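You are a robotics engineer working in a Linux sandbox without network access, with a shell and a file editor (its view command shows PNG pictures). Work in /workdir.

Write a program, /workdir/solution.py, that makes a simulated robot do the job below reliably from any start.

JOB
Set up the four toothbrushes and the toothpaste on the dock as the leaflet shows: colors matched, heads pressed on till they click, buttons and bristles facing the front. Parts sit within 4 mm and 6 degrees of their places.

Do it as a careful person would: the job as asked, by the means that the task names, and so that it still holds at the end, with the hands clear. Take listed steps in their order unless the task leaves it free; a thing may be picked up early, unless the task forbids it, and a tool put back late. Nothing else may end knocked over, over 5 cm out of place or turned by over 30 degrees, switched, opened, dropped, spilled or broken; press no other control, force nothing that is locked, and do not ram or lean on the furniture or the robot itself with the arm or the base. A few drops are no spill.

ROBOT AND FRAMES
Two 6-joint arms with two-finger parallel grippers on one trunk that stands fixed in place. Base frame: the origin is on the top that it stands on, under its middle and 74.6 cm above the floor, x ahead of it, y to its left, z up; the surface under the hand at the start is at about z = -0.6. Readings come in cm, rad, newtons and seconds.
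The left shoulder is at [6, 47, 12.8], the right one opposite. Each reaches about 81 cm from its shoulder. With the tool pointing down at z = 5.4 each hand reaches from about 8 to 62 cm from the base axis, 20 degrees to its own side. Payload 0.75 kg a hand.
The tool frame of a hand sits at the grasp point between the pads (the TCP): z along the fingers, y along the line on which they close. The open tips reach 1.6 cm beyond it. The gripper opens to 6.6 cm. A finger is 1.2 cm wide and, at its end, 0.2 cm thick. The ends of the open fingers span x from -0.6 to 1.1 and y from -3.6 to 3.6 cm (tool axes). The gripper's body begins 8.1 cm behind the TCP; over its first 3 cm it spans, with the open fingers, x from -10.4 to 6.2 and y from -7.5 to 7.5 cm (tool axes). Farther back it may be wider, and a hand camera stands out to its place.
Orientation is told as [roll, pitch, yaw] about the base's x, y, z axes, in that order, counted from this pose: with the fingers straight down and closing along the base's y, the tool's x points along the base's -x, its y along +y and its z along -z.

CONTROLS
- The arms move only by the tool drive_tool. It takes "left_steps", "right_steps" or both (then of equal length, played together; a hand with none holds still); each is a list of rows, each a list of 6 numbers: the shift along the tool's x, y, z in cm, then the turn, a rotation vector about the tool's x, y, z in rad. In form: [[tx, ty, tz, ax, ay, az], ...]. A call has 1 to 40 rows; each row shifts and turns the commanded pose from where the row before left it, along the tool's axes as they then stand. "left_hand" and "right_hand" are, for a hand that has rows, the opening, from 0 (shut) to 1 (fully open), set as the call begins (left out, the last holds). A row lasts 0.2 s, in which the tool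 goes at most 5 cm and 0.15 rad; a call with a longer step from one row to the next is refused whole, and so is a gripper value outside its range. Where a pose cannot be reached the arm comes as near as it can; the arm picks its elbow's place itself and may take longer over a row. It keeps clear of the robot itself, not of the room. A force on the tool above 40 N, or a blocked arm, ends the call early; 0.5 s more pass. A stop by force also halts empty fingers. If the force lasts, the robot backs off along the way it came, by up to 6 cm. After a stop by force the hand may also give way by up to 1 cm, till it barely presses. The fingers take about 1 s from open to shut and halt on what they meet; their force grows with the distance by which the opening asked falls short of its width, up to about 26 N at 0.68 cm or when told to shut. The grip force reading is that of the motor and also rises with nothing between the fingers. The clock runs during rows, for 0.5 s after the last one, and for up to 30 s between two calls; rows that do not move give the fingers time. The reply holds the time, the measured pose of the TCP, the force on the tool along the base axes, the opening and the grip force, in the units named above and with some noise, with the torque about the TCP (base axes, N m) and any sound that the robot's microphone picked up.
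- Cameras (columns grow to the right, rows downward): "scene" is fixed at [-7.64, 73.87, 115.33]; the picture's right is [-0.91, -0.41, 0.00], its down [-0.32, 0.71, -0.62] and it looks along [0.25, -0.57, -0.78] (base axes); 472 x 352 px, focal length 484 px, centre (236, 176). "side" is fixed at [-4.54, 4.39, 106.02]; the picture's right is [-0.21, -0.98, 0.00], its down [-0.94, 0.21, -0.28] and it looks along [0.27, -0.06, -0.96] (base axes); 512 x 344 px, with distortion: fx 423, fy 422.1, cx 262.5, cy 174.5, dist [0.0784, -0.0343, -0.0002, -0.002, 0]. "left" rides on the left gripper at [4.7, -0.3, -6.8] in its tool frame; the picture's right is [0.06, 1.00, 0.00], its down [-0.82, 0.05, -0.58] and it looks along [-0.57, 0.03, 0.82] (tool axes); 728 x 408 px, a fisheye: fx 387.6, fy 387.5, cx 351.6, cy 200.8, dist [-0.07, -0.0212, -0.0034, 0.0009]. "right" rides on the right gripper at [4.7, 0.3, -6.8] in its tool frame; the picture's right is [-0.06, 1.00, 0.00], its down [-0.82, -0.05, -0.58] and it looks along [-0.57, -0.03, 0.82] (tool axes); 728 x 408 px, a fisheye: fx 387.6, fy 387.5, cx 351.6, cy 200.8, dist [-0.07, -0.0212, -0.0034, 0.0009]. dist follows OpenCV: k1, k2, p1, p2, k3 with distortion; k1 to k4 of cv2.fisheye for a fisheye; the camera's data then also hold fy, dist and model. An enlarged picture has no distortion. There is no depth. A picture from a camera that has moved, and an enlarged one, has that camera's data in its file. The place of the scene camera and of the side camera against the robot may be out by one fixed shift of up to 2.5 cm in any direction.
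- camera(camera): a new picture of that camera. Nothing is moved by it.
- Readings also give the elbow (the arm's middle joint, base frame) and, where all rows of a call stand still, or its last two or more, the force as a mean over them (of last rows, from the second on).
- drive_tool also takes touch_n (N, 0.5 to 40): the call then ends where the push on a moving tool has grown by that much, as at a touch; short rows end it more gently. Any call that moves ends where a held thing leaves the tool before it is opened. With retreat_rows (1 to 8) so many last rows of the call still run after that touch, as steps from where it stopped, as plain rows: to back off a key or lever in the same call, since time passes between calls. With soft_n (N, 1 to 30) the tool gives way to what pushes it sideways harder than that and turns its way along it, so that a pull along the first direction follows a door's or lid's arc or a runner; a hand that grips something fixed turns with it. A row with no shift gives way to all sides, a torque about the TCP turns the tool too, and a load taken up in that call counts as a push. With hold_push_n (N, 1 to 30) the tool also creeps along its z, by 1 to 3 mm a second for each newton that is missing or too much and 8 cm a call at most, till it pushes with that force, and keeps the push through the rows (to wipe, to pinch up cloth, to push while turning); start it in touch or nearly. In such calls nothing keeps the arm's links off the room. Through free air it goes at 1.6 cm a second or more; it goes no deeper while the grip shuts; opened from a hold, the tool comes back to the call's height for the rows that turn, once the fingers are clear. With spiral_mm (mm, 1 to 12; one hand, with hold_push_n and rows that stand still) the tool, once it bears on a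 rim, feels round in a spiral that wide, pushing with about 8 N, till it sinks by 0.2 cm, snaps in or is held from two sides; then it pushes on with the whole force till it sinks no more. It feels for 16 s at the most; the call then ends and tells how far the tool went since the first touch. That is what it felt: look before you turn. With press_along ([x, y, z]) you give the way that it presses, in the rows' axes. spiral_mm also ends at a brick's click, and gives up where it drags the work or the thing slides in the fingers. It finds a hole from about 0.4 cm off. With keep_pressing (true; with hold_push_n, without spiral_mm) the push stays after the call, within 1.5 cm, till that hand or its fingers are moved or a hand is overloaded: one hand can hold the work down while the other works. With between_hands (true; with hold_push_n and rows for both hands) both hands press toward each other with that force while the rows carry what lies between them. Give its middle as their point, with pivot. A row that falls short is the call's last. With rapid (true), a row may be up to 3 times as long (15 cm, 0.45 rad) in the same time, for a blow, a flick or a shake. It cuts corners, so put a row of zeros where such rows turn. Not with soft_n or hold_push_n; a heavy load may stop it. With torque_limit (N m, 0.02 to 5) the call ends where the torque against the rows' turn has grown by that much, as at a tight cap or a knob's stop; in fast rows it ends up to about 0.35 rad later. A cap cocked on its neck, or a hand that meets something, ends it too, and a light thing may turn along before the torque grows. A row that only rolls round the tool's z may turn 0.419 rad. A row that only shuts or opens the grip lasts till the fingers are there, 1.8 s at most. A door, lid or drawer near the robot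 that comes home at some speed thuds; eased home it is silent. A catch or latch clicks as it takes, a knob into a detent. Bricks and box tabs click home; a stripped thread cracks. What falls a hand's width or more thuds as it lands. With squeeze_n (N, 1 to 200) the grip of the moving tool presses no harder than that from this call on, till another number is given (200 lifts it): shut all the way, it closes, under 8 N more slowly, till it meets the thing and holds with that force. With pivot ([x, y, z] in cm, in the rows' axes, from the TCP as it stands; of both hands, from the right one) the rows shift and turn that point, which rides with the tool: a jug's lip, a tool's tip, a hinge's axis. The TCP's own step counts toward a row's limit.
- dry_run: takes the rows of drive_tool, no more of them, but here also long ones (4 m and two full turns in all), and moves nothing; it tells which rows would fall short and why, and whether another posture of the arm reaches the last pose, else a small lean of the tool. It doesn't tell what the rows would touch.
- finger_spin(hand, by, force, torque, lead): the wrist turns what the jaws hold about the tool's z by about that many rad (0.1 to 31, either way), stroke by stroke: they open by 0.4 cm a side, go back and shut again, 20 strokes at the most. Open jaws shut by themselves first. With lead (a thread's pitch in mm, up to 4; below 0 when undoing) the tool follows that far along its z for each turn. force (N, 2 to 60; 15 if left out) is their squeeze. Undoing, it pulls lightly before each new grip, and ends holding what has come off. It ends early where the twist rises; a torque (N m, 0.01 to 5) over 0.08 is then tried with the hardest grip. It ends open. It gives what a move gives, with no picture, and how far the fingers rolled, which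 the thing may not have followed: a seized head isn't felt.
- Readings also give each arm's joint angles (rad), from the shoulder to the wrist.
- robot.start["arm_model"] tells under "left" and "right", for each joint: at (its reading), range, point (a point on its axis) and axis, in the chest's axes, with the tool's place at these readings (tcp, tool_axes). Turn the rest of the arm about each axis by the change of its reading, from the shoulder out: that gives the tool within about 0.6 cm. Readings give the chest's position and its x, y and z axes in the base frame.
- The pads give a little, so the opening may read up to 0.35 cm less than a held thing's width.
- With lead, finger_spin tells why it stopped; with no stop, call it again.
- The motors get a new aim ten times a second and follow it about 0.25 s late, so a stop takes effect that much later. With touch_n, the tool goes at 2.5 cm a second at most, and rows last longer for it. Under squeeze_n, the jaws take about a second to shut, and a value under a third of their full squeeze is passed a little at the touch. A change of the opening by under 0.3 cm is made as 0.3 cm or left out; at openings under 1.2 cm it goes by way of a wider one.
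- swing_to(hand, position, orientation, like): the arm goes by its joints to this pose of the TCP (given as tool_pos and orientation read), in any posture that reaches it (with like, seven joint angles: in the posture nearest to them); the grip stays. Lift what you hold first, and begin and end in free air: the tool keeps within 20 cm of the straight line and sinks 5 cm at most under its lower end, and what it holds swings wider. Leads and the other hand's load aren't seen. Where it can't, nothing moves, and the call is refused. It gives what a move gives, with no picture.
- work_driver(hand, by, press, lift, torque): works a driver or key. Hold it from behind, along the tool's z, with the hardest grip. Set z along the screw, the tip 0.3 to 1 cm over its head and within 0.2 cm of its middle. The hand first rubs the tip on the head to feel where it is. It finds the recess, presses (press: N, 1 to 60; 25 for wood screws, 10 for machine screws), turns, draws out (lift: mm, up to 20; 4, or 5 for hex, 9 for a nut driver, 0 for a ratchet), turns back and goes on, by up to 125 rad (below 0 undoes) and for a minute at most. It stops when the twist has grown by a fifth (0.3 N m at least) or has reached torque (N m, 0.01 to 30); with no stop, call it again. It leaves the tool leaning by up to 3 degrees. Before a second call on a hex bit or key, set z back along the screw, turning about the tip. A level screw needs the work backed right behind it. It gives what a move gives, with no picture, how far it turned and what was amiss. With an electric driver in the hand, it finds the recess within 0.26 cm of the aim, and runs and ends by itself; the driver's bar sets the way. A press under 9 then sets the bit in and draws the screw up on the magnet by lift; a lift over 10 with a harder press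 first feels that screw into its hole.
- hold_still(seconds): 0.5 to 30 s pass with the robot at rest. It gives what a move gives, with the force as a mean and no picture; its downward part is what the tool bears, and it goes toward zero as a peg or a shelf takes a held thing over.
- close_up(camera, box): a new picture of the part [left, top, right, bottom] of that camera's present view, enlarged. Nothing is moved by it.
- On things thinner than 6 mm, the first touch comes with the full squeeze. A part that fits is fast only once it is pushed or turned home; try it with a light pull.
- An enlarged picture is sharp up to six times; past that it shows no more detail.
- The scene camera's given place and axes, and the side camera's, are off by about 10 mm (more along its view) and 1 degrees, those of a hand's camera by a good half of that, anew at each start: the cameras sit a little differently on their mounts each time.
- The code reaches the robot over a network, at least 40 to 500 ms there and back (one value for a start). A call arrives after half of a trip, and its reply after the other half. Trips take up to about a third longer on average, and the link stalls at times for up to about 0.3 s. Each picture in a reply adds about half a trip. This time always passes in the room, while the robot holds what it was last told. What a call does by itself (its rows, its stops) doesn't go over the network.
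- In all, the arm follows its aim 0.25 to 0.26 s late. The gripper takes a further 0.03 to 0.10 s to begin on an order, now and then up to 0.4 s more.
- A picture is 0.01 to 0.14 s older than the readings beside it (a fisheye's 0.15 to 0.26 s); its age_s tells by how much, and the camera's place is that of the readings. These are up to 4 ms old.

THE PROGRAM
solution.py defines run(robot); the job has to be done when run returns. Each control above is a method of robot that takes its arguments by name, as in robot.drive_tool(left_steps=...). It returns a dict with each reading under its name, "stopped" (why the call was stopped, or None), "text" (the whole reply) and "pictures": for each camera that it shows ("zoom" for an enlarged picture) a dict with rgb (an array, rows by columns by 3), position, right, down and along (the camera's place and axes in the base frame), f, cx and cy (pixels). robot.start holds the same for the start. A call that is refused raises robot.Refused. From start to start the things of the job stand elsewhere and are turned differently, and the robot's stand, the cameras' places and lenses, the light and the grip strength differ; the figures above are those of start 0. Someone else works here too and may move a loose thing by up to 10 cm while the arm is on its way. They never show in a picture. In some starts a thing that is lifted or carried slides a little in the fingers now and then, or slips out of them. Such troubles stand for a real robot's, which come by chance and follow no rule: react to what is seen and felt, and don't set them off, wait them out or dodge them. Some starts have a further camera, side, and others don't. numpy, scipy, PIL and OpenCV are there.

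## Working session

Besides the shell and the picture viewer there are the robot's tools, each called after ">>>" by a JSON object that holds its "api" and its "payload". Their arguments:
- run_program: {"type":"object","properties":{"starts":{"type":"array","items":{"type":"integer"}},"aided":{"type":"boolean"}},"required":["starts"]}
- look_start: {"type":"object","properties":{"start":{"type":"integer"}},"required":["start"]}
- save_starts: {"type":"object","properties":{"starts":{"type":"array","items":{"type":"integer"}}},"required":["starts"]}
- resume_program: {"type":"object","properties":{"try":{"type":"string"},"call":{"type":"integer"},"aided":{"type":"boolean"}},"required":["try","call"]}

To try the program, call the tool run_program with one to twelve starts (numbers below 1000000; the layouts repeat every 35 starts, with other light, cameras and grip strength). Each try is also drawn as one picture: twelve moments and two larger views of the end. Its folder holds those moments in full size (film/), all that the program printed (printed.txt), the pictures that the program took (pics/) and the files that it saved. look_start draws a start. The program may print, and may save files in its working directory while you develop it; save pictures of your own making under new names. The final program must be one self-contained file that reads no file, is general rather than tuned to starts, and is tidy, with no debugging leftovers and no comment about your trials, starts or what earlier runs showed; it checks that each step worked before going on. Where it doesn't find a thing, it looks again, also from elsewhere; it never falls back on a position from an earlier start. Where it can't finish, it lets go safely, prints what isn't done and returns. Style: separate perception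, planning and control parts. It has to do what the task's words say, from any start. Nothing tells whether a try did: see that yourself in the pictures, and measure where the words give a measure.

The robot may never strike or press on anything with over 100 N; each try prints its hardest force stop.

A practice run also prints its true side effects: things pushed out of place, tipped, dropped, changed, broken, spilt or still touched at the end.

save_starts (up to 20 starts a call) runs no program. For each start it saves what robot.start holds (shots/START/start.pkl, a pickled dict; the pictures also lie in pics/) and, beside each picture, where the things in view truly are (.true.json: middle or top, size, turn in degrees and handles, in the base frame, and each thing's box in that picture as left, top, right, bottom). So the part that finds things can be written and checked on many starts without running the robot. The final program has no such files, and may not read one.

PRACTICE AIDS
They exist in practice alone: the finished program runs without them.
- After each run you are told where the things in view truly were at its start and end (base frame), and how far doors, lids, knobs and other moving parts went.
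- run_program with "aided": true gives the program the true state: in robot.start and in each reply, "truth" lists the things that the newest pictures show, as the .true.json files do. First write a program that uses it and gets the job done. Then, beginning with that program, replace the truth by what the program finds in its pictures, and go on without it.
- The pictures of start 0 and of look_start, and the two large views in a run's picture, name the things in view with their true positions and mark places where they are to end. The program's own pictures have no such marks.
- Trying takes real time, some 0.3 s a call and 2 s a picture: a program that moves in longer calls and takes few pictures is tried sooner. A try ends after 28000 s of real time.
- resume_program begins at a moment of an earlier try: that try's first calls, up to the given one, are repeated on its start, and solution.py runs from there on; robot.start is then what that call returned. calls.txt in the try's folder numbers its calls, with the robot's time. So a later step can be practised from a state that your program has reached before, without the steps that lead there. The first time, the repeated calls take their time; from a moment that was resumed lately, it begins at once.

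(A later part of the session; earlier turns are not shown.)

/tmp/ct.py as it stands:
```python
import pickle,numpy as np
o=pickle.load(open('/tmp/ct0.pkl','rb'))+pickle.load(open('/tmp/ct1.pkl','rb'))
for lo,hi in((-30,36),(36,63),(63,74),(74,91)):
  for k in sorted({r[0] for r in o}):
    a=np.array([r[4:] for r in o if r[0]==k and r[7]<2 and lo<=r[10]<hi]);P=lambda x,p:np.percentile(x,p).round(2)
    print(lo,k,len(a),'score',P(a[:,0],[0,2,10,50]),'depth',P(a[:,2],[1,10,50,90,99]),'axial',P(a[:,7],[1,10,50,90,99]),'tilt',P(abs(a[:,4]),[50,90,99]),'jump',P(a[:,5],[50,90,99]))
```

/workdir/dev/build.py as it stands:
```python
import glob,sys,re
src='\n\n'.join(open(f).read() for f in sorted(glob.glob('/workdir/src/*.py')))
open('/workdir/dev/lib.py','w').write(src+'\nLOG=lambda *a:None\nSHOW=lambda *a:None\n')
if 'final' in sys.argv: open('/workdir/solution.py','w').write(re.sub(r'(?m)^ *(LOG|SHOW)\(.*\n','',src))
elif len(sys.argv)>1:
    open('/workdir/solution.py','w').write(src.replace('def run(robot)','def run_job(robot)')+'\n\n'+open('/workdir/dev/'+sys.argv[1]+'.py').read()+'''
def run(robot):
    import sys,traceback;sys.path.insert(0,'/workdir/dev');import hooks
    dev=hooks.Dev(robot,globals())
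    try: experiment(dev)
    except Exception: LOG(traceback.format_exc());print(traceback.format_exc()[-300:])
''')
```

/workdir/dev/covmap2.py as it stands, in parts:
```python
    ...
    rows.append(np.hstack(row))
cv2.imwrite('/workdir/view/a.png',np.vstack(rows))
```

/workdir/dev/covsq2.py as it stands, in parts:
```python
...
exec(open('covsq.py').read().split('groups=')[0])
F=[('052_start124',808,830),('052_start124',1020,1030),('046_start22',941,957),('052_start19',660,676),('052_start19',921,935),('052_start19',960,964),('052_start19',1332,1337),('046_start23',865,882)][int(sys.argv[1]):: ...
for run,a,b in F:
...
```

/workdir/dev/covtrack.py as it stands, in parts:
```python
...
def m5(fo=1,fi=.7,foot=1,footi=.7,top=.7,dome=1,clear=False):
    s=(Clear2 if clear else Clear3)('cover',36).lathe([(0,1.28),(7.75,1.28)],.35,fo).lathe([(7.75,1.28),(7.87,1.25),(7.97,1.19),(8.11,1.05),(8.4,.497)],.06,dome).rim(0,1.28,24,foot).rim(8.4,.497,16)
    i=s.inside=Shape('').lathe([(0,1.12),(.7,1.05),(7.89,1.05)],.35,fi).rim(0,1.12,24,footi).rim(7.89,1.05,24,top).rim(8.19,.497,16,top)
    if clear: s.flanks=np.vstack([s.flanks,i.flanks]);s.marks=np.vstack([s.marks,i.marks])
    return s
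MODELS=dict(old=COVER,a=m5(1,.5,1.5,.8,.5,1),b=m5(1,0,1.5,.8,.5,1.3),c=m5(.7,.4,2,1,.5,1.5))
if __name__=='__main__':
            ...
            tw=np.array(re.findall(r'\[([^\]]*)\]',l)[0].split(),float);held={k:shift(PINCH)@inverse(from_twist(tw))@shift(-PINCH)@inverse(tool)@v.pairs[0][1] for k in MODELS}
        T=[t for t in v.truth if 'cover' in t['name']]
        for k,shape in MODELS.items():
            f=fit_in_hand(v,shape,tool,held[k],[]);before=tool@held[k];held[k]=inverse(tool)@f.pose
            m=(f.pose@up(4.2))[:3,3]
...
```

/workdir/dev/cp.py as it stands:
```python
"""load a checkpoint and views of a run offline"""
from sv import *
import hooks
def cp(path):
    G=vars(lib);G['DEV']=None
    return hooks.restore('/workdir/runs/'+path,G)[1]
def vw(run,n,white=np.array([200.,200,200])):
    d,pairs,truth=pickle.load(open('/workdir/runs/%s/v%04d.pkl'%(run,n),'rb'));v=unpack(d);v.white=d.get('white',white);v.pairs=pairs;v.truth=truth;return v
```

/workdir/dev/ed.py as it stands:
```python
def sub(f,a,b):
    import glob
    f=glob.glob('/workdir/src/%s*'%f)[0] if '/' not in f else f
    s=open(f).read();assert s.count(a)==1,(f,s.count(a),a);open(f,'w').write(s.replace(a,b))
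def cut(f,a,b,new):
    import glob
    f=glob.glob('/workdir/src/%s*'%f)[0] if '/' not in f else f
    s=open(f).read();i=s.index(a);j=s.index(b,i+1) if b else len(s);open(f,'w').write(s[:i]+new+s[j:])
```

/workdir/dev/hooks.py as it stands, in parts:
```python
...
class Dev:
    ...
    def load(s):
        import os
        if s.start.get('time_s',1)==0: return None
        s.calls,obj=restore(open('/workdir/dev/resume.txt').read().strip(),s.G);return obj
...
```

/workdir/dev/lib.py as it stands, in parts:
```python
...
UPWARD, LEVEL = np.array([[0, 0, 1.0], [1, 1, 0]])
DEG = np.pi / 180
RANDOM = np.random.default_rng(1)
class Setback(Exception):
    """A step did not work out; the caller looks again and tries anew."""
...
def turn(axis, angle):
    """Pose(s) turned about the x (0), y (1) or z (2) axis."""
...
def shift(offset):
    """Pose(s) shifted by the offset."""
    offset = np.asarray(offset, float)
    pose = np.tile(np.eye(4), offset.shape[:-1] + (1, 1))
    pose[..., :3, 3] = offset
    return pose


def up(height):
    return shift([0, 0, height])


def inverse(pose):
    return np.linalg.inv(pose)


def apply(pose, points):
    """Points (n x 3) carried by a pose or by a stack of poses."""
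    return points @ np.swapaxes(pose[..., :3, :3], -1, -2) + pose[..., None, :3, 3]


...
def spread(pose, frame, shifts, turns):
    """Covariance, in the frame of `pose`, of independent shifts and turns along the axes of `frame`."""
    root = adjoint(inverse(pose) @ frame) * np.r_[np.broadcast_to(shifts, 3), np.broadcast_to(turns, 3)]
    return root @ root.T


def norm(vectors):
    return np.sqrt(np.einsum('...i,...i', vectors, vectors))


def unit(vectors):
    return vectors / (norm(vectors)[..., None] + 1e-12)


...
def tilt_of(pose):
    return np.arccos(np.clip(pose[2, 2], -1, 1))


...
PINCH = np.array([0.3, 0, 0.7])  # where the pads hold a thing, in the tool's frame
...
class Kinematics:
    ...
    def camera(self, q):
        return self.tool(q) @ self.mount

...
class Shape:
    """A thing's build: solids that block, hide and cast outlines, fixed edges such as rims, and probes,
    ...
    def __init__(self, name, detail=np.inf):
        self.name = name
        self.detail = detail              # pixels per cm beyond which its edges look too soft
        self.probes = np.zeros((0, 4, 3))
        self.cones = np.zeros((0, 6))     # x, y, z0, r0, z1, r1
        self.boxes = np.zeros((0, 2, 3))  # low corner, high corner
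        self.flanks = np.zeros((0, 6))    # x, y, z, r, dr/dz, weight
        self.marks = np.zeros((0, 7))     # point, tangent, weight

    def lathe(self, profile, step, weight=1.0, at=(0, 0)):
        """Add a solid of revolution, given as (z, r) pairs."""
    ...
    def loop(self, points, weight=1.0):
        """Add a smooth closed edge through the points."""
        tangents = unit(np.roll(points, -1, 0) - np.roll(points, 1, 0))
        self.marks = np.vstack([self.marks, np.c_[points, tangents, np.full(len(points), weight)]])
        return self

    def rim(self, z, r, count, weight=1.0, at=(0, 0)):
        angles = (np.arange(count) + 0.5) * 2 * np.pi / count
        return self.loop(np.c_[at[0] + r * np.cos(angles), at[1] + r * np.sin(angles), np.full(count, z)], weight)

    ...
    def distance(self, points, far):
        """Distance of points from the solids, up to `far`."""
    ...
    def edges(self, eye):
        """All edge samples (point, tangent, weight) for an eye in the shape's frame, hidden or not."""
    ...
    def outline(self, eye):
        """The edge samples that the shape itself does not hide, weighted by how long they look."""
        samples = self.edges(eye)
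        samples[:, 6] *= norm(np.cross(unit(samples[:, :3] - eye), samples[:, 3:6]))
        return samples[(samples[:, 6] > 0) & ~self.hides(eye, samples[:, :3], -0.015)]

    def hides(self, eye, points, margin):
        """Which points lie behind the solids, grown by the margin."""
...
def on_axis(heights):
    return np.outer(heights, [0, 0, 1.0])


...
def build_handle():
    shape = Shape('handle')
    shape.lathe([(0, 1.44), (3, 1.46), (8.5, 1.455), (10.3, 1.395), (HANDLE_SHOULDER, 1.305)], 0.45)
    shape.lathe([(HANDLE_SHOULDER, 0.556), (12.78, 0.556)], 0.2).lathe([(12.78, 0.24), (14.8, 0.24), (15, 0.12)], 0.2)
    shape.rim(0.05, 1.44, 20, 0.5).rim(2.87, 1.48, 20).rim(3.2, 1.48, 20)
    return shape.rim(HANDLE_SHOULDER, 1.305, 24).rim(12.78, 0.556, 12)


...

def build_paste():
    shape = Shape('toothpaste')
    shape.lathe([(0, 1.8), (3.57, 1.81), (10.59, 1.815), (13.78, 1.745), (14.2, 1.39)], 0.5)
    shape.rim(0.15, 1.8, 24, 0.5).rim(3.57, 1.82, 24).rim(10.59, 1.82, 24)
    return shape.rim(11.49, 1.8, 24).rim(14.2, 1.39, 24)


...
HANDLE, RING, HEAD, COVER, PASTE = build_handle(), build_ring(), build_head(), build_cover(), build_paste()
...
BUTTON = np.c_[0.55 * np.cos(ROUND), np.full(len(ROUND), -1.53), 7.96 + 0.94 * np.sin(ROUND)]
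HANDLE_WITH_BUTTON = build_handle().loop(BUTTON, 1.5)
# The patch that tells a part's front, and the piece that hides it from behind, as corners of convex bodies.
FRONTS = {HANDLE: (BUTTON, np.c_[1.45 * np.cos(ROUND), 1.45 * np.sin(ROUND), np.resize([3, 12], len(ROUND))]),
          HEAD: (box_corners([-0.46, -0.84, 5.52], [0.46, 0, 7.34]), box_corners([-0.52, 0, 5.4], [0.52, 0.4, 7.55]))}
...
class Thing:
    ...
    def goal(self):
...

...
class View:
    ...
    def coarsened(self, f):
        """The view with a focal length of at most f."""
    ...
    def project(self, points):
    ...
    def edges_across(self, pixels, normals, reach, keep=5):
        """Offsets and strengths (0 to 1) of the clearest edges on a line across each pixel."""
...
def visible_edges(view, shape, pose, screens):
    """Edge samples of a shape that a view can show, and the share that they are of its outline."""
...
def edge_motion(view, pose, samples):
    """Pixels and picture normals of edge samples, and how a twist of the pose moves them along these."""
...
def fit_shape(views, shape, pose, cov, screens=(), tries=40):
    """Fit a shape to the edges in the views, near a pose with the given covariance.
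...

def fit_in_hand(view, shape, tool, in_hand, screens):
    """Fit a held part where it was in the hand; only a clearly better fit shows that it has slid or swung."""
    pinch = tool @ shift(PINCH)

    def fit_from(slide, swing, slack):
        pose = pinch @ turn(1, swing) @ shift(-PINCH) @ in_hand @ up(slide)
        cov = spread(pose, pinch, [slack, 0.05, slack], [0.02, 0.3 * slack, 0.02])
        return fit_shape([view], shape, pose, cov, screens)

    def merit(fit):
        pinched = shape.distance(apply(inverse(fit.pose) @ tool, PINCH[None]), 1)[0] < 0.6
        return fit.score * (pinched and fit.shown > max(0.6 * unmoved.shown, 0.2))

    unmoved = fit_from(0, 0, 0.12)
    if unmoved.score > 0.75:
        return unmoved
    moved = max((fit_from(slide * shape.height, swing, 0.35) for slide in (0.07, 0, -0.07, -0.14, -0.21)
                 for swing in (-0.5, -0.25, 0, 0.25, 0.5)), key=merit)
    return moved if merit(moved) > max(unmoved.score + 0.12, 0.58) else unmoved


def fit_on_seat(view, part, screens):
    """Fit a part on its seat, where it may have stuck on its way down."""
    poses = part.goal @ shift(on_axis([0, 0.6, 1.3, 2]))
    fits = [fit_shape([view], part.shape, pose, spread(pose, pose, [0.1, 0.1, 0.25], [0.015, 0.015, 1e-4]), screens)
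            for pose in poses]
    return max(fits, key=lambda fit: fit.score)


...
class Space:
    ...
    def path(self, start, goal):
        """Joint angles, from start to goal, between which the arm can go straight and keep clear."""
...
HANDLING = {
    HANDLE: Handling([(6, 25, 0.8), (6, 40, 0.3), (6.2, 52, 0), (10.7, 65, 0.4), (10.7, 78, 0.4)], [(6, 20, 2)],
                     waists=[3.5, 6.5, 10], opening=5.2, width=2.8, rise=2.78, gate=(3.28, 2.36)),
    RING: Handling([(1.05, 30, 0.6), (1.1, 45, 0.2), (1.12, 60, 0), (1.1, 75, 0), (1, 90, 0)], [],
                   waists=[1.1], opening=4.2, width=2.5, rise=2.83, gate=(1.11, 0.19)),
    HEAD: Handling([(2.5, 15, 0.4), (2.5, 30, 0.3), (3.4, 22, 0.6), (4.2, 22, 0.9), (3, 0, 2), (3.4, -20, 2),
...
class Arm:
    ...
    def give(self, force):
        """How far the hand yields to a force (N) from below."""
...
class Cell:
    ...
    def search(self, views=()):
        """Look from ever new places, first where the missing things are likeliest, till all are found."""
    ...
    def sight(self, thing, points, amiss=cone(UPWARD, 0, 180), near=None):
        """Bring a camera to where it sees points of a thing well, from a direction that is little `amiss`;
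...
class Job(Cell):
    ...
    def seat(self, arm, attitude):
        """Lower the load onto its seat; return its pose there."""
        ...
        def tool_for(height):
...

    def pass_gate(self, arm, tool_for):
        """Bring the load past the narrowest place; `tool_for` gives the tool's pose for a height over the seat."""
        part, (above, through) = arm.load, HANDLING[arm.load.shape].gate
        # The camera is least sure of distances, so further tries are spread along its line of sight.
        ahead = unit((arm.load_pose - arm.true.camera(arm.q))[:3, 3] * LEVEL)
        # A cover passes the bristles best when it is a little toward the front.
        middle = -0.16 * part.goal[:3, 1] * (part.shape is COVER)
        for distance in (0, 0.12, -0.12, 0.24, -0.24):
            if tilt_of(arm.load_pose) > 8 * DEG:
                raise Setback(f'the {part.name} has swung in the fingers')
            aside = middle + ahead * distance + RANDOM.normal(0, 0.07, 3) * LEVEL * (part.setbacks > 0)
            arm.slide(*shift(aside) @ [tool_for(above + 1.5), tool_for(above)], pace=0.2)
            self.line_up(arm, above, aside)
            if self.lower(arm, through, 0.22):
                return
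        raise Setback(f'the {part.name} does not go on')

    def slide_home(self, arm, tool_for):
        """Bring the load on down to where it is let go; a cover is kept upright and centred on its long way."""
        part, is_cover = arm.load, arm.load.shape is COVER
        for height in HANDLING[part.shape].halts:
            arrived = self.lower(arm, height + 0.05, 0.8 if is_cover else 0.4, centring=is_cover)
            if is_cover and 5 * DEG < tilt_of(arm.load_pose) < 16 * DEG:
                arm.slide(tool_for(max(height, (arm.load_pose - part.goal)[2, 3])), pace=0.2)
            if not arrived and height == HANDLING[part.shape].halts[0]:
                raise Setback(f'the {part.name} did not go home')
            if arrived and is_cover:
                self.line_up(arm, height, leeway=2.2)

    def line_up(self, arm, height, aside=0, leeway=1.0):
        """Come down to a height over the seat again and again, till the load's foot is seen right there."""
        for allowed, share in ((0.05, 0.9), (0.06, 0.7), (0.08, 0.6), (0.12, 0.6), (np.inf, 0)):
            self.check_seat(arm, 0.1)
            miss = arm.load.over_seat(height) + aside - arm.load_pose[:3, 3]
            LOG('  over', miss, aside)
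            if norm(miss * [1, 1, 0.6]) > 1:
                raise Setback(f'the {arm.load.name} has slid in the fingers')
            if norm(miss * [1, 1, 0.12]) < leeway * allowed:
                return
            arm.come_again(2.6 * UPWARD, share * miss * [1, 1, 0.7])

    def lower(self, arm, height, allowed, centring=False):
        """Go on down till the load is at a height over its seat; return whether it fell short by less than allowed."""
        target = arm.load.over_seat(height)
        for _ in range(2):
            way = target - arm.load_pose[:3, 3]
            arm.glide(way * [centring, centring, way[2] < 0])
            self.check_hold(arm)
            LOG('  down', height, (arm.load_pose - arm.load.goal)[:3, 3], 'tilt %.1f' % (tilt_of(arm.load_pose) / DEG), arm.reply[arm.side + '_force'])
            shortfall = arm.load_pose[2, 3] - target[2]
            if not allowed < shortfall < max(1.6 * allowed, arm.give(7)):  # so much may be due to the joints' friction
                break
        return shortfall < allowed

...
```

```bash
cd /workdir && cp -r src /tmp/src_052 && cp dev/lib.py /tmp/lib_052.py && PYTHONPATH=dev python3 - <<'E'
from ed import sub,cut
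sub('10',"""        self.marks = np.zeros((0, 7))     # point, tangent, weight
""","""        self.marks = np.zeros((0, 7))     # point, tangent, weight
        self.hollows = []                 # shapes within it whose edges show through
""")
sub('10',"""        samples = self.edges(eye)
        samples[:, 6] *= norm(np.cross(unit(samples[:, :3] - eye), samples[:, 3:6]))
        return samples[(samples[:, 6] > 0) & ~self.hides(eye, samples[:, :3], -0.015)]
""","""        outer = self.edges(eye)
        inner = [hollow.edges(eye) for hollow in self.hollows]
        samples = np.vstack([outer[~self.hides(eye, outer[:, :3], -0.015)], *inner])
        samples[:, 6] *= norm(np.cross(unit(samples[:, :3] - eye), samples[:, 3:6]))
        return samples[samples[:, 6] > 0]
""")
sub('15',"""def build_paste():""","""def build_cover_from_close():
    shape = Shape('cover', 36).lathe([(0, 1.28), (7.75, 1.28)], 0.35, 0.7).rim(0, 1.28, 24, 2).rim(8.4, 0.497, 16)
    shape.lathe([(7.75, 1.28), (7.87, 1.25), (7.97, 1.19), (8.11, 1.05), (8.4, 0.497)], 0.06, 1.5)
    hollow = Shape('hollow').lathe([(0, 1.12), (0.7, 1.05), (7.89, 1.05)], 0.35, 0.4)
    shape.hollows = [hollow.rim(0, 1.12, 24).rim(7.89, 1.05, 24, 0.5).rim(8.19, 0.497, 16, 0.5)]
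    return shape


def build_paste():""")
sub('15',"""HANDLE_WITH_BUTTON = build_handle().loop(BUTTON, 1.5)
""","""HANDLE_WITH_BUTTON = build_handle().loop(BUTTON, 1.5)
COVER_FROM_CLOSE = build_cover_from_close()
""")
cut('37','def fit_in_hand','def fit_on_seat','''def fit_in_hand(view, shape, tool, in_hand, screens):
    """Fit a held part where it was in the hand; only a clearly better fit shows that it has slid or swung."""
    pinch = tool @ shift(PINCH)

    def fit_from(pose, slack, model=shape):
        cov = spread(pose, pinch, [slack, 0.05, slack], [0.02, 0.3 * slack, 0.02])
        return fit_shape([view], model, pose, cov, screens)

    def merit(fit):
        pinched = shape.distance(apply(inverse(fit.pose) @ tool, PINCH[None]), 1)[0] < 0.6
        return fit.score * (pinched and fit.shown > max(0.6 * unmoved.shown, 0.2))

    best = unmoved = fit_from(tool @ in_hand, 0.12)
    if unmoved.score < 0.75:
        moved = max((fit_from(pinch @ turn(1, swing) @ shift(-PINCH) @ in_hand @ up(slide * shape.height), 0.35)
                     for slide in (0.07, 0, -0.07, -0.14, -0.21) for swing in (-0.5, -0.25, 0, 0.25, 0.5)), key=merit)
        best = moved if merit(moved) > max(unmoved.score + 0.12, 0.58) else unmoved
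    if shape is COVER:  # its inner edges can pass for its outline, unless they are fitted too
        fits = [fit_from(pose, 0.15, COVER_FROM_CLOSE) for pose in (tool @ in_hand, best.pose)]
        best.pose = max(fits, key=merit).pose
    return best


''')
E
python3 dev/build.py; sed -n '/^def fit_in_hand/,/^def fit_on_seat/p' src/37_detect.py | tail -6
python3 - <<'E'
s=open('/workdir/dev/covtrack.py').read()
s=s.replace("MODELS=dict(old=COVER,a=m5(1,.5,1.5,.8,.5,1),b=m5(1,0,1.5,.8,.5,1.3),c=m5(.7,.4,2,1,.5,1.5))","""MODELS=dict(old=COVER,c=COVER)
_s=open('/tmp/src_052/37_detect.py').read();exec(_s[_s.index('def fit_in_hand'):_s.index('def fit_on_seat')].replace('fit_in_hand','old_in_hand'))""")
s=s.replace("f=fit_in_hand(v,shape","f=(old_in_hand if k=='old' else fit_in_hand)(v,shape")
open('/workdir/dev/covtrack.py','w').write(s)
E
cat > /tmp/ct2.py <<'E'
import pickle,numpy as np
o=pickle.load(open('/tmp/ct0.pkl','rb'))+pickle.load(open('/tmp/ct1.pkl','rb'))
D={}
for r in o: D.setdefault(r[1:4],{})[r[0]]=r[4:]
print('bad old',sum(v['old'][3]>.75 for v in D.values()),'of',len(D))
for k,v in D.items():
    if v['c'][0]<.5 or v['c'][3]>.75 or abs(v['c'][4])>3.5: print(k,*['%s sc %.2f d %.2f e %.2f tilt %.1f j %.2f |'%(m,v[m][0],v[m][2],v[m][3],v[m][4],v[m][5]) for m in('old','c')],round(v['old'][6]))
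E
(OMP_NUM_THREADS=1 python3 dev/covtrack.py 0 2 & OMP_NUM_THREADS=1 python3 dev/covtrack.py 1 2; wait) 2>&1 | tail; python3 /tmp/ct.py; python3 /tmp/ct2.py
```

```text
        fits = [fit_from(pose, 0.15, COVER_FROM_CLOSE) for pose in (tool @ in_hand, best.pose)]
        best.pose = max(fits, key=merit).pose
    return best


def fit_on_seat(view, part, screens):
-30 c 185 score [0.63 0.66 0.69 0.74] depth [-0.65 -0.56 -0.17 -0.    0.11] axial [-0.61 -0.47 -0.08  0.    0.12] tilt [0.56 1.51 2.47] jump [0.04 0.14 0.33]
-30 old 185 score [0.63 0.65 0.7  0.75] depth [-0.67 -0.56 -0.38 -0.04  0.1 ] axial [-0.59 -0.48 -0.06  0.04  0.16] tilt [0.64 1.82 2.53] jump [0.04 0.12 0.28]
36 c 182 score [0.6  0.63 0.67 0.76] depth [-0.37 -0.25 -0.05  0.05  0.38] axial [-0.26 -0.17 -0.08  0.    0.06] tilt [1.04 1.84 5.58] jump [0.01 0.18 0.64]
36 old 182 score [0.6  0.63 0.67 0.76] depth [-1.19 -0.32 -0.02  0.08  0.23] axial [-0.28 -0.19 -0.1  -0.    0.19] tilt [1.18 1.84 2.83] jump [0.01 0.19 0.61]
63 c 561 score [0.57 0.62 0.66 0.74] depth [-0.16 -0.1  -0.02  0.12  0.23] axial [-0.26 -0.15 -0.07 -0.    0.03] tilt [0.59 0.92 1.21] jump [0.01 0.1  0.35]
63 old 561 score [0.56 0.61 0.66 0.74] depth [-0.99 -0.25 -0.06  0.07  0.26] axial [-0.27 -0.15 -0.06  0.06  0.67] tilt [0.68 2.53 5.24] jump [0.02 0.19 0.36]
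74 c 611 score [0.57 0.62 0.65 0.74] depth [-0.16 -0.04  0.09  0.16  0.2 ] axial [-0.22 -0.17 -0.1  -0.01  0.04] tilt [0.36 0.79 1.1 ] jump [0.01 0.18 1.14]
74 old 611 score [0.53 0.61 0.65 0.74] depth [-0.58 -0.25  0.04  0.16  0.23] axial [-0.24 -0.17 -0.07  0.16  0.36] tilt [0.44 1.28 3.13] jump [0.03 0.22 0.96]
bad old 30 of 1541
('046_start48', 31, 959) old sc 0.83 d -0.59 e 0.71 tilt -1.4 j 3.25 | c sc 0.83 d 1.14 e 1.17 tilt 19.8 j 0.24 | 41
('046_start48', 31, 961) old sc 0.72 d -0.94 e 1.09 tilt -1.0 j 0.05 | c sc 0.60 d 0.82 e 0.83 tilt 18.2 j 0.18 | 41
('052_start19', 44, 1346) old sc 0.15 d -1.20 e 2.12 tilt -50.2 j 0.17 | c sc 0.18 d -1.24 e 2.22 tilt -52.3 j 0.30 | 60
('052_start19', 44, 1347) old sc 0.12 d -1.23 e 2.03 tilt -50.1 j 0.12 | c sc 0.15 d -1.24 e 2.14 tilt -51.1 j 0.09 | 60
('052_start120', 39, 1355) old sc 0.53 d -0.51 e 0.56 tilt -2.5 j 0.72 | c sc 0.66 d -0.40 e 0.76 tilt 6.8 j 2.10 | 88
('052_start124', 47, 1500) old sc 0.73 d -0.46 e 0.66 tilt 2.5 j 0.10 | c sc 0.74 d -0.61 e 0.88 tilt 4.9 j 0.25 | 25
('052_start124', 47, 1502) old sc 0.75 d -0.54 e 0.64 tilt -1.3 j 0.12 | c sc 0.76 d -0.63 e 0.79 tilt -0.6 j 0.11 | 26
('052_start19', 36, 1088) old sc 0.78 d -0.71 e 0.80 tilt 0.2 j 0.21 | c sc 0.78 d -0.71 e 0.80 tilt 0.5 j 0.21 | 26
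('052_start19', 36, 1094) old sc 0.78 d -0.70 e 0.77 tilt -1.5 j 0.04 | c sc 0.78 d -0.69 e 0.76 tilt -1.7 j 0.02 | 26
('052_start19', 36, 1098) old sc 0.77 d -0.65 e 0.77 tilt -1.8 j 0.04 | c sc 0.77 d -0.64 e 0.76 tilt -1.4 j 0.02 | 25
('052_start19', 36, 1100) old sc 0.75 d -0.67 e 0.78 tilt -1.1 j 0.09 | c sc 0.74 d -0.65 e 0.75 tilt -1.3 j 0.08 | 26
```

```bash
cd /workdir/dev && cat > /tmp/vv.py <<'E'
import sys; sys.path.insert(0,'/workdir/dev')
from covtrack import *
F=[('052_start124',1020),('052_start124',1498),('052_start124',1502),('052_start19',1088),('052_start19',960),('052_start19',1332),('052_start19',1336),('046_start48',959),('052_start120',1355),('046_start22',945)]
ims=[]
for r,n in F:
    v=vw(r,n);P=v.pairs[0][1];M=COVER_FROM_CLOSE;ray=unit(apply(P,on_axis([4.]))[0]-v.eye)
    fs=[fit_shape([v],M,Q,spread(Q,Q@up(3),.15,[.03,.03,1e-4])) for z in np.arange(-.9,.61,.3) for d in(-.6,-.3,0,.3) for Q in [shift(ray*d)@P@up(z)]]
    fs.sort(key=lambda f:-f.score);seen=[]
    for f in fs:
        e=(f.pose-P)[:3,3]
        if all(norm(e-s)>.15 for s in seen) and len(seen)<4: seen.append(e);print(r,n,'%.2f'%f.score,'%.2f'%f.shown,e.round(2),'ray %.2f'%(e@ray))
    im=v.rgb[...,::-1].copy();e,_=visible_edges(v,M,fs[0].pose,())
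    vc=v.coarsened(36*norm(v.eye-apply(P,on_axis([4.]))[0]));px,nr,_=edge_motion(vc,fs[0].pose,e);o,st=vc.edges_across(px,nr,6);sc=(st*np.exp(-o*o/2/1.44)).max(1)
    for u,s in zip(v.project(apply(fs[0].pose,e[:,:3])),sc): cv2.circle(im,tuple(int(a) for a in np.round(u*8)),12,(0,255,0) if s>.5 else (0,0,255),-1,cv2.LINE_AA,3)
    c=int(v.project(apply(P,on_axis([4.])))[0,0]);im=im[:,max(c-170,0):max(c-170,0)+340];ims.append(cv2.resize(im,(340,728)))
cv2.imwrite('/workdir/view/a.png',np.vstack([np.hstack(ims[:5]),np.hstack(ims[5:])]))
E
python3 /tmp/vv.py
```

```text
052_start124 1020 0.57 0.88 [ 0.09 -0.   -0.01] ray 0.09
052_start124 1020 0.55 0.82 [-0.18 -0.02  0.09] ray -0.16
052_start124 1020 0.53 0.63 [-0.09  0.01 -0.85] ray -0.24
052_start124 1020 0.52 0.68 [-0.64  0.12  0.19] ray -0.59
052_start124 1498 0.57 0.83 [-0.13 -0.03 -0.29] ray -0.19
052_start124 1498 0.54 0.88 [ 0.1   0.02 -0.39] ray 0.02
052_start124 1498 0.52 0.84 [0.   0.   0.03] ray 0.01
052_start124 1498 0.49 0.76 [-0.04  0.01 -0.63] ray -0.18
052_start124 1502 0.57 0.84 [-0.2  -0.03 -0.4 ] ray -0.30
052_start124 1502 0.53 0.85 [-0.12 -0.    0.14] ray -0.08
052_start124 1502 0.53 0.88 [ 0.02  0.   -0.47] ray -0.10
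052_start124 1502 0.49 0.74 [ 0.03 -0.   -0.86] ray -0.21
052_start19 1088 0.60 0.88 [ 0.1   0.   -0.45] ray -0.01
052_start19 1088 0.59 0.86 [-0.06 -0.   -0.41] ray -0.16
052_start19 1088 0.57 0.87 [ 0.01 -0.01 -0.01] ray 0.01
052_start19 1088 0.57 0.85 [-0.27 -0.04 -0.36] ray -0.35
052_start19 960 0.61 0.88 [-0.23  0.02 -0.22] ray -0.27
052_start19 960 0.59 0.89 [-0.04  0.01  0.13] ray -0.02
052_start19 960 0.52 0.89 [ 0.13 -0.01 -0.32] ray 0.07
052_start19 960 0.50 0.88 [-0.07  0.   -0.33] ray -0.12
052_start19 1332 0.60 0.87 [0.02 0.   0.42] ray 0.08
052_start19 1332 0.59 0.86 [-0.21  0.02  0.04] ray -0.21
052_start19 1332 0.53 0.88 [ 0.21 -0.02 -0.08] ray 0.19
052_start19 1332 0.52 0.87 [ 0.02  0.   -0.02] ray 0.02
052_start19 1336 0.59 0.87 [-0.27 -0.02 -0.24] ray -0.31
052_start19 1336 0.57 0.88 [0.02 0.   0.15] ray 0.04
052_start19 1336 0.52 0.88 [ 0.19 -0.02 -0.38] ray 0.13
052_start19 1336 0.43 0.88 [ 0.06 -0.01 -1.09] ray -0.12
046_start48 959 0.85 0.63 [-0.35 -0.02  0.75] ray -0.75
046_start48 959 0.72 0.71 [-0.14 -0.18  0.28] ray -0.27
046_start48 959 0.62 0.74 [-0.    0.03  0.06] ray -0.06
046_start48 959 0.61 0.75 [-0.02 -0.22 -0.03] ray 0.04
052_start120 1355 0.56 0.87 [-0.31  0.56  0.16] ray -0.50
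052_start120 1355 0.49 0.87 [-0.06  0.36  0.1 ] ray -0.29
052_start120 1355 0.48 0.87 [0.01 0.06 0.17] ray -0.16
052_start120 1355 0.41 0.88 [-0.04 -0.47  0.08] ray 0.17
046_start22 945 0.61 0.82 [-0.05 -0.01  0.05] ray -0.03
046_start22 945 0.55 0.81 [0.06 0.   0.45] ray 0.17
046_start22 945 0.54 0.89 [ 0.   -0.   -0.28] ray -0.07
046_start22 945 0.52 0.88 [ 0.13 -0.01  0.01] ray 0.13
```

View /workdir/view/a.png

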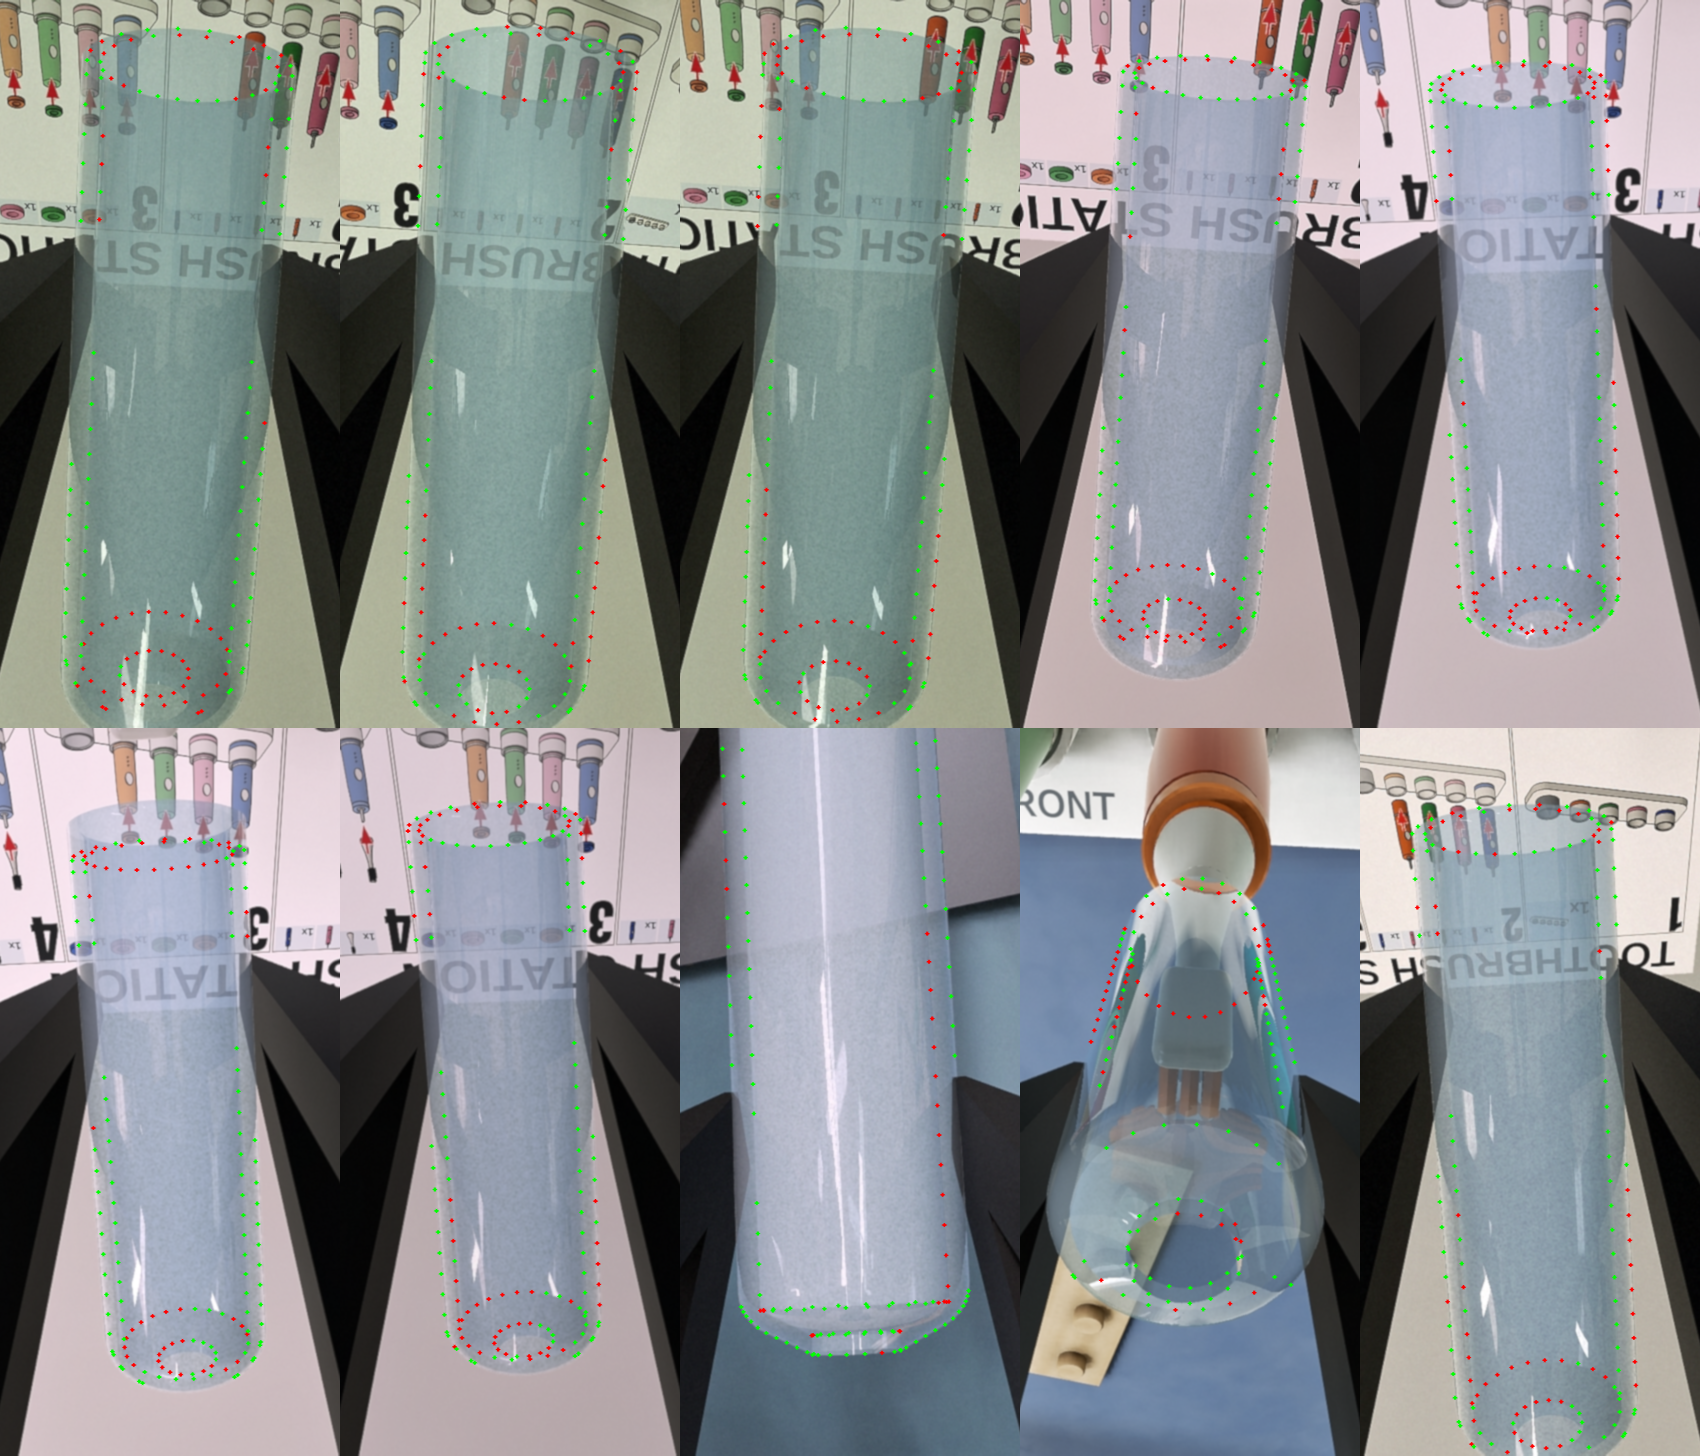

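```bash
cd /workdir && PYTHONPATH=dev python3 - <<'E'
from ed import sub,cut
sub('37',"""        fits = [fit_from(pose, 0.15, COVER_FROM_CLOSE) for pose in (tool @ in_hand, best.pose)]
        best.pose = max(fits, key=merit).pose
""","""        fits = [fit_from(pose, 0.2, COVER_FROM_CLOSE) for pose in (tool @ in_hand, best.pose, best.pose @ up(-0.4))]
        best.pose = max(fits, key=lambda fit: fit.score * fit.shown ** 0.5).pose
""")
s=open('/workdir/dev/covtrack.py').read()
s=s.replace("MODELS=dict(old=COVER,c=COVER)","MODELS=dict(old=COVER,c=COVER_FROM_CLOSE,d=m5(.4,.2,2,1.2,.4,1.5),e=m5(.5,0,2,1.5,.4,2))")
s=s.replace("f=(old_in_hand if k=='old' else fit_in_hand)(v,shape","lib.COVER_FROM_CLOSE=shape;f=(old_in_hand if k=='old' else fit_in_hand)(v,COVER")
s=s.replace("        T=[t for t in v.truth","        if c==g[0][2] and np.arcsin(-held['old'][2,2])>50*DEG and seq%4 and (run,seq) not in [('046_start48',31),('052_start120',39),('052_start120',43),('052_start48',47)]: break\n        T=[t for t in v.truth")
open('/workdir/dev/covtrack.py','w').write(s)
E
python3 dev/build.py; sed -i "s/v\['c'\]/v[K]/g; s/('old','c')/('old',K)/; 1a import sys;K=sys.argv[1]" /tmp/ct2.py
(OMP_NUM_THREADS=1 python3 dev/covtrack.py 0 2 & OMP_NUM_THREADS=1 python3 dev/covtrack.py 1 2; wait) 2>&1 | tail; python3 /tmp/ct.py; python3 /tmp/ct2.py d
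```

```text
-30 c 185 score [0.63 0.65 0.69 0.74] depth [-0.63 -0.52 -0.13 -0.01  0.11] axial [-0.57 -0.15 -0.06  0.    0.12] tilt [0.44 1.12 1.65] jump [0.04 0.18 0.44]
-30 d 185 score [0.63 0.66 0.69 0.74] depth [-0.57 -0.43 -0.11  0.    0.11] axial [-0.21 -0.14 -0.07  0.    0.12] tilt [0.36 0.9  2.27] jump [0.04 0.17 0.38]
-30 e 185 score [0.63 0.65 0.68 0.74] depth [-0.48 -0.38 -0.11  0.    0.11] axial [-0.2  -0.14 -0.08  0.    0.13] tilt [0.4  0.88 1.97] jump [0.05 0.17 0.34]
-30 old 185 score [0.63 0.65 0.7  0.75] depth [-0.67 -0.56 -0.38 -0.04  0.1 ] axial [-0.59 -0.48 -0.06  0.04  0.16] tilt [0.64 1.82 2.53] jump [0.04 0.12 0.28]
36 c 74 score [0.6  0.62 0.67 0.72] depth [-0.38 -0.31 -0.07  0.04  0.15] axial [-0.2  -0.17 -0.07  0.01  0.07] tilt [0.72 1.87 2.37] jump [0.01 0.2  1.27]
36 d 74 score [0.6  0.62 0.66 0.72] depth [-0.4  -0.34 -0.07  0.04  0.14] axial [-0.2  -0.17 -0.07  0.01  0.04] tilt [0.75 1.83 3.16] jump [0.01 0.19 1.56]
36 e 74 score [0.6  0.62 0.66 0.72] depth [-0.53 -0.39 -0.07  0.03  0.14] axial [-0.21 -0.17 -0.07  0.01  0.05] tilt [0.67 1.81 2.4 ] jump [0.02 0.18 1.37]
36 old 74 score [0.6  0.62 0.66 0.72] depth [-1.2  -0.86 -0.06  0.06  0.09] axial [-0.2  -0.17 -0.08  0.05  0.31] tilt [1.11 2.28 3.05] jump [0.02 0.27 1.45]
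63 c 172 score [0.57 0.62 0.67 0.74] depth [-0.16 -0.09 -0.01  0.13  0.26] axial [-0.22 -0.15 -0.07  0.    0.02] tilt [0.56 0.87 1.19] jump [0.01 0.11 0.51]
63 d 172 score [0.61 0.63 0.67 0.75] depth [-0.17 -0.09 -0.    0.13  0.26] axial [-0.22 -0.15 -0.07  0.    0.03] tilt [0.55 0.89 1.26] jump [0.01 0.11 0.51]
63 e 172 score [0.61 0.62 0.67 0.74] depth [-0.17 -0.1  -0.01  0.13  0.25] axial [-0.21 -0.14 -0.07 -0.    0.03] tilt [0.58 0.9  1.32] jump [0.01 0.1  0.51]
63 old 172 score [0.56 0.63 0.67 0.73] depth [-1.12 -0.26 -0.05  0.08  0.3 ] axial [-0.25 -0.16 -0.05  0.06  0.78] tilt [0.74 2.71 5.9 ] jump [0.02 0.12 0.84]
74 c 181 score [0.57 0.62 0.64 0.73] depth [-0.19 -0.05  0.09  0.16  0.21] axial [-0.21 -0.18 -0.1  -0.02  0.08] tilt [0.34 0.88 1.47] jump [0.02 0.21 2.33]
74 d 181 score [0.57 0.62 0.64 0.73] depth [-0.21 -0.05  0.08  0.16  0.2 ] axial [-0.21 -0.18 -0.1  -0.03  0.12] tilt [0.34 0.89 1.37] jump [0.02 0.2  1.83]
74 e 181 score [0.57 0.62 0.64 0.73] depth [-0.1  -0.05  0.09  0.16  0.19] axial [-0.21 -0.18 -0.1  -0.02  0.03] tilt [0.35 0.87 1.13] jump [0.02 0.21 2.35]
74 old 181 score [0.53 0.59 0.63 0.73] depth [-0.64 -0.28  0.03  0.15  0.22] axial [-0.23 -0.16 -0.08  0.16  0.38] tilt [0.39 1.08 3.25] jump [0.04 0.28 2.12]
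bad old 30 of 614
('052_start124', 50, 1570) old sc 0.76 d -0.44 e 0.49 tilt -1.3 j 0.05 | d sc 0.80 d -0.70 e 0.84 tilt -1.6 j 0.51 | 25
('052_start19', 44, 1342) old sc 0.76 d -0.30 e 0.34 tilt -3.4 j 0.47 | d sc 0.65 d -0.10 e 0.21 tilt -5.2 j 0.17 | 38
('052_start19', 44, 1346) old sc 0.15 d -1.20 e 2.12 tilt -50.2 j 0.17 | d sc 0.18 d -1.20 e 2.17 tilt -50.9 j 0.24 | 60
('052_start19', 44, 1347) old sc 0.12 d -1.23 e 2.03 tilt -50.1 j 0.12 | d sc 0.13 d -1.20 e 2.13 tilt -51.2 j 0.11 | 60
('052_start120', 39, 1355) old sc 0.53 d -0.51 e 0.56 tilt -2.5 j 0.72 | d sc 0.63 d -0.74 e 0.76 tilt -2.2 j 1.49 | 88
```

```bash
cd /workdir && python3 /tmp/ct2.py e; PYTHONPATH=dev python3 - <<'E'
from ed import sub,cut
cut('15','def build_cover_from_close','def build_paste','''def build_cover_from_close():
    shape = Shape('cover', 36).lathe([(0, 1.28), (7.75, 1.28)], 0.35, 0.5).rim(0, 1.28, 24, 2).rim(8.4, 0.497, 16)
    shape.hollows = [Shape('hollow').rim(0, 1.12, 24, 1.5).rim(7.89, 1.05, 24, 0.4).rim(8.19, 0.497, 16, 0.4)]
    return shape.lathe([(7.75, 1.28), (7.87, 1.25), (7.97, 1.19), (8.11, 1.05), (8.4, 0.497)], 0.06, 2)


''')
cut('90','    def pass_gate','    def line_up','''    def pass_gate(self, arm, tool_for):
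        """Bring the load past the narrowest place; `tool_for` gives the tool's pose for a height over the seat."""
        part, (above, through) = arm.load, HANDLING[arm.load.shape].gate
        # The camera is least sure of distances, so further tries are spread along its line of sight.
        ahead = unit((arm.load_pose - arm.true.camera(arm.q))[:3, 3] * LEVEL)
        # A cover passes the bristles best when it is a little toward the front.
        middle = -0.16 * part.goal[:3, 1] * (part.shape is COVER)
        for distance in (0, 0.12, -0.12, 0.24, -0.24):
            self.check_upright(arm, 8 * DEG)
            aside = middle + ahead * distance + RANDOM.normal(0, 0.07, 3) * LEVEL * (part.setbacks > 0)
            arm.slide(*shift(aside) @ [tool_for(above + 1.5), tool_for(above)], pace=0.2)
            self.line_up(arm, above, aside)
            if self.lower(arm, through, 0.22):
                self.check_upright(arm, 10 * DEG)
                return
        raise Setback(f'the {part.name} does not go on')

    def slide_home(self, arm, tool_for):
        """Bring the load on down to where it is let go; a cover is kept upright and centred on its long way."""
        part, is_cover = arm.load, arm.load.shape is COVER
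        for height in HANDLING[part.shape].halts:
            arrived = self.lower(arm, height + 0.05, 0.8 if is_cover else 0.4, centring=is_cover)
            if is_cover and tilt_of(arm.load_pose) > 5 * DEG:
                self.check_upright(arm, 16 * DEG)
                arm.slide(tool_for(max(height, (arm.load_pose - part.goal)[2, 3])), pace=0.2)
            if not arrived and height == HANDLING[part.shape].halts[0]:
                raise Setback(f'the {part.name} did not go home')
            if arrived and is_cover:
                self.line_up(arm, height, leeway=2.2)

    def check_upright(self, arm, allowed):
        if tilt_of(arm.load_pose) > allowed:
            raise Setback(f'the {arm.load.name} has swung in the fingers')

''')
sub('90',"""            if not allowed < shortfall < max(1.6 * allowed, arm.give(7)):  # so much may be due to the joints' friction
                break
""","""            sticks = allowed < shortfall < max(1.6 * allowed, arm.give(7))  # so much may be due to the joints' friction
            if not sticks or tilt_of(arm.load_pose) > 8 * DEG:
                break
""")
E
cat > /tmp/st2.py <<'E'
import re,glob,collections,numpy as np
T=collections.defaultdict(list)
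for f in sorted(glob.glob('runs/0[45]*/log.txt')):
    k=None
    for l in open(f):
        m=re.search(r'PUT \w+ (\w+) True',l)
        if m:k=m[1]
        m=re.search(r'down (\S+) \[\s*(\S+)\s+(\S+)\s+(\S+?)\s*\] tilt (\S+)',l)
        if m and float(m[1]) in(2.36,.19,1.71,6.95) and float(m[4])-float(m[1])<.22: T[k].append((float(m[5]),f[5:-8],l.split()[0]))
for k,v in T.items(): print(k,len(v),sorted(v)[-5:])
E
python3 /tmp/st2.py
```

```text
bad old 30 of 614
('052_start19', 44, 1346) old sc 0.15 d -1.20 e 2.12 tilt -50.2 j 0.17 | e sc 0.18 d -1.18 e 2.24 tilt -52.9 j 0.42 | 60
('052_start19', 44, 1347) old sc 0.12 d -1.23 e 2.03 tilt -50.1 j 0.12 | e sc 0.12 d -1.16 e 2.15 tilt -51.7 j 0.05 | 60
('052_start120', 39, 1355) old sc 0.53 d -0.51 e 0.56 tilt -2.5 j 0.72 | e sc 0.64 d -0.54 e 0.85 tilt 6.3 j 2.32 | 88
handle 180 [(0.8, '046_start57', '140'), (0.9, '040_start10', '400'), (0.9, '042_start23', '301'), (1.6, '052_start19', '143'), (2.3, '045_start12', '198')]
ring 173 [(1.1, '040_start10', '620'), (1.1, '042_start22', '378'), (1.2, '052_start129', '348'), (6.6, '046_start44', '403'), (9.3, '045_start23', '663')]
head 163 [(2.1, '046_start48', '633'), (2.4, '040_start16', '453'), (2.4, '050_start129', '204'), (2.6, '052_start120', '502'), (5.0, '051_start129', '376')]
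cover 321 [(5.3, '040_start19', '717'), (6.5, '052_start120', '1316'), (7.0, '052_start120', '1107'), (7.4, '052_start120', '1199'), (34.7, '052_start19', '1344')]
toothpaste 35 [(0.5, '046_start48', '1308'), (0.6, '040_start17', '1160'), (0.7, '040_start30', '1119'), (0.9, '040_start16', '917'), (0.9, '042_start33', '1188')]
```

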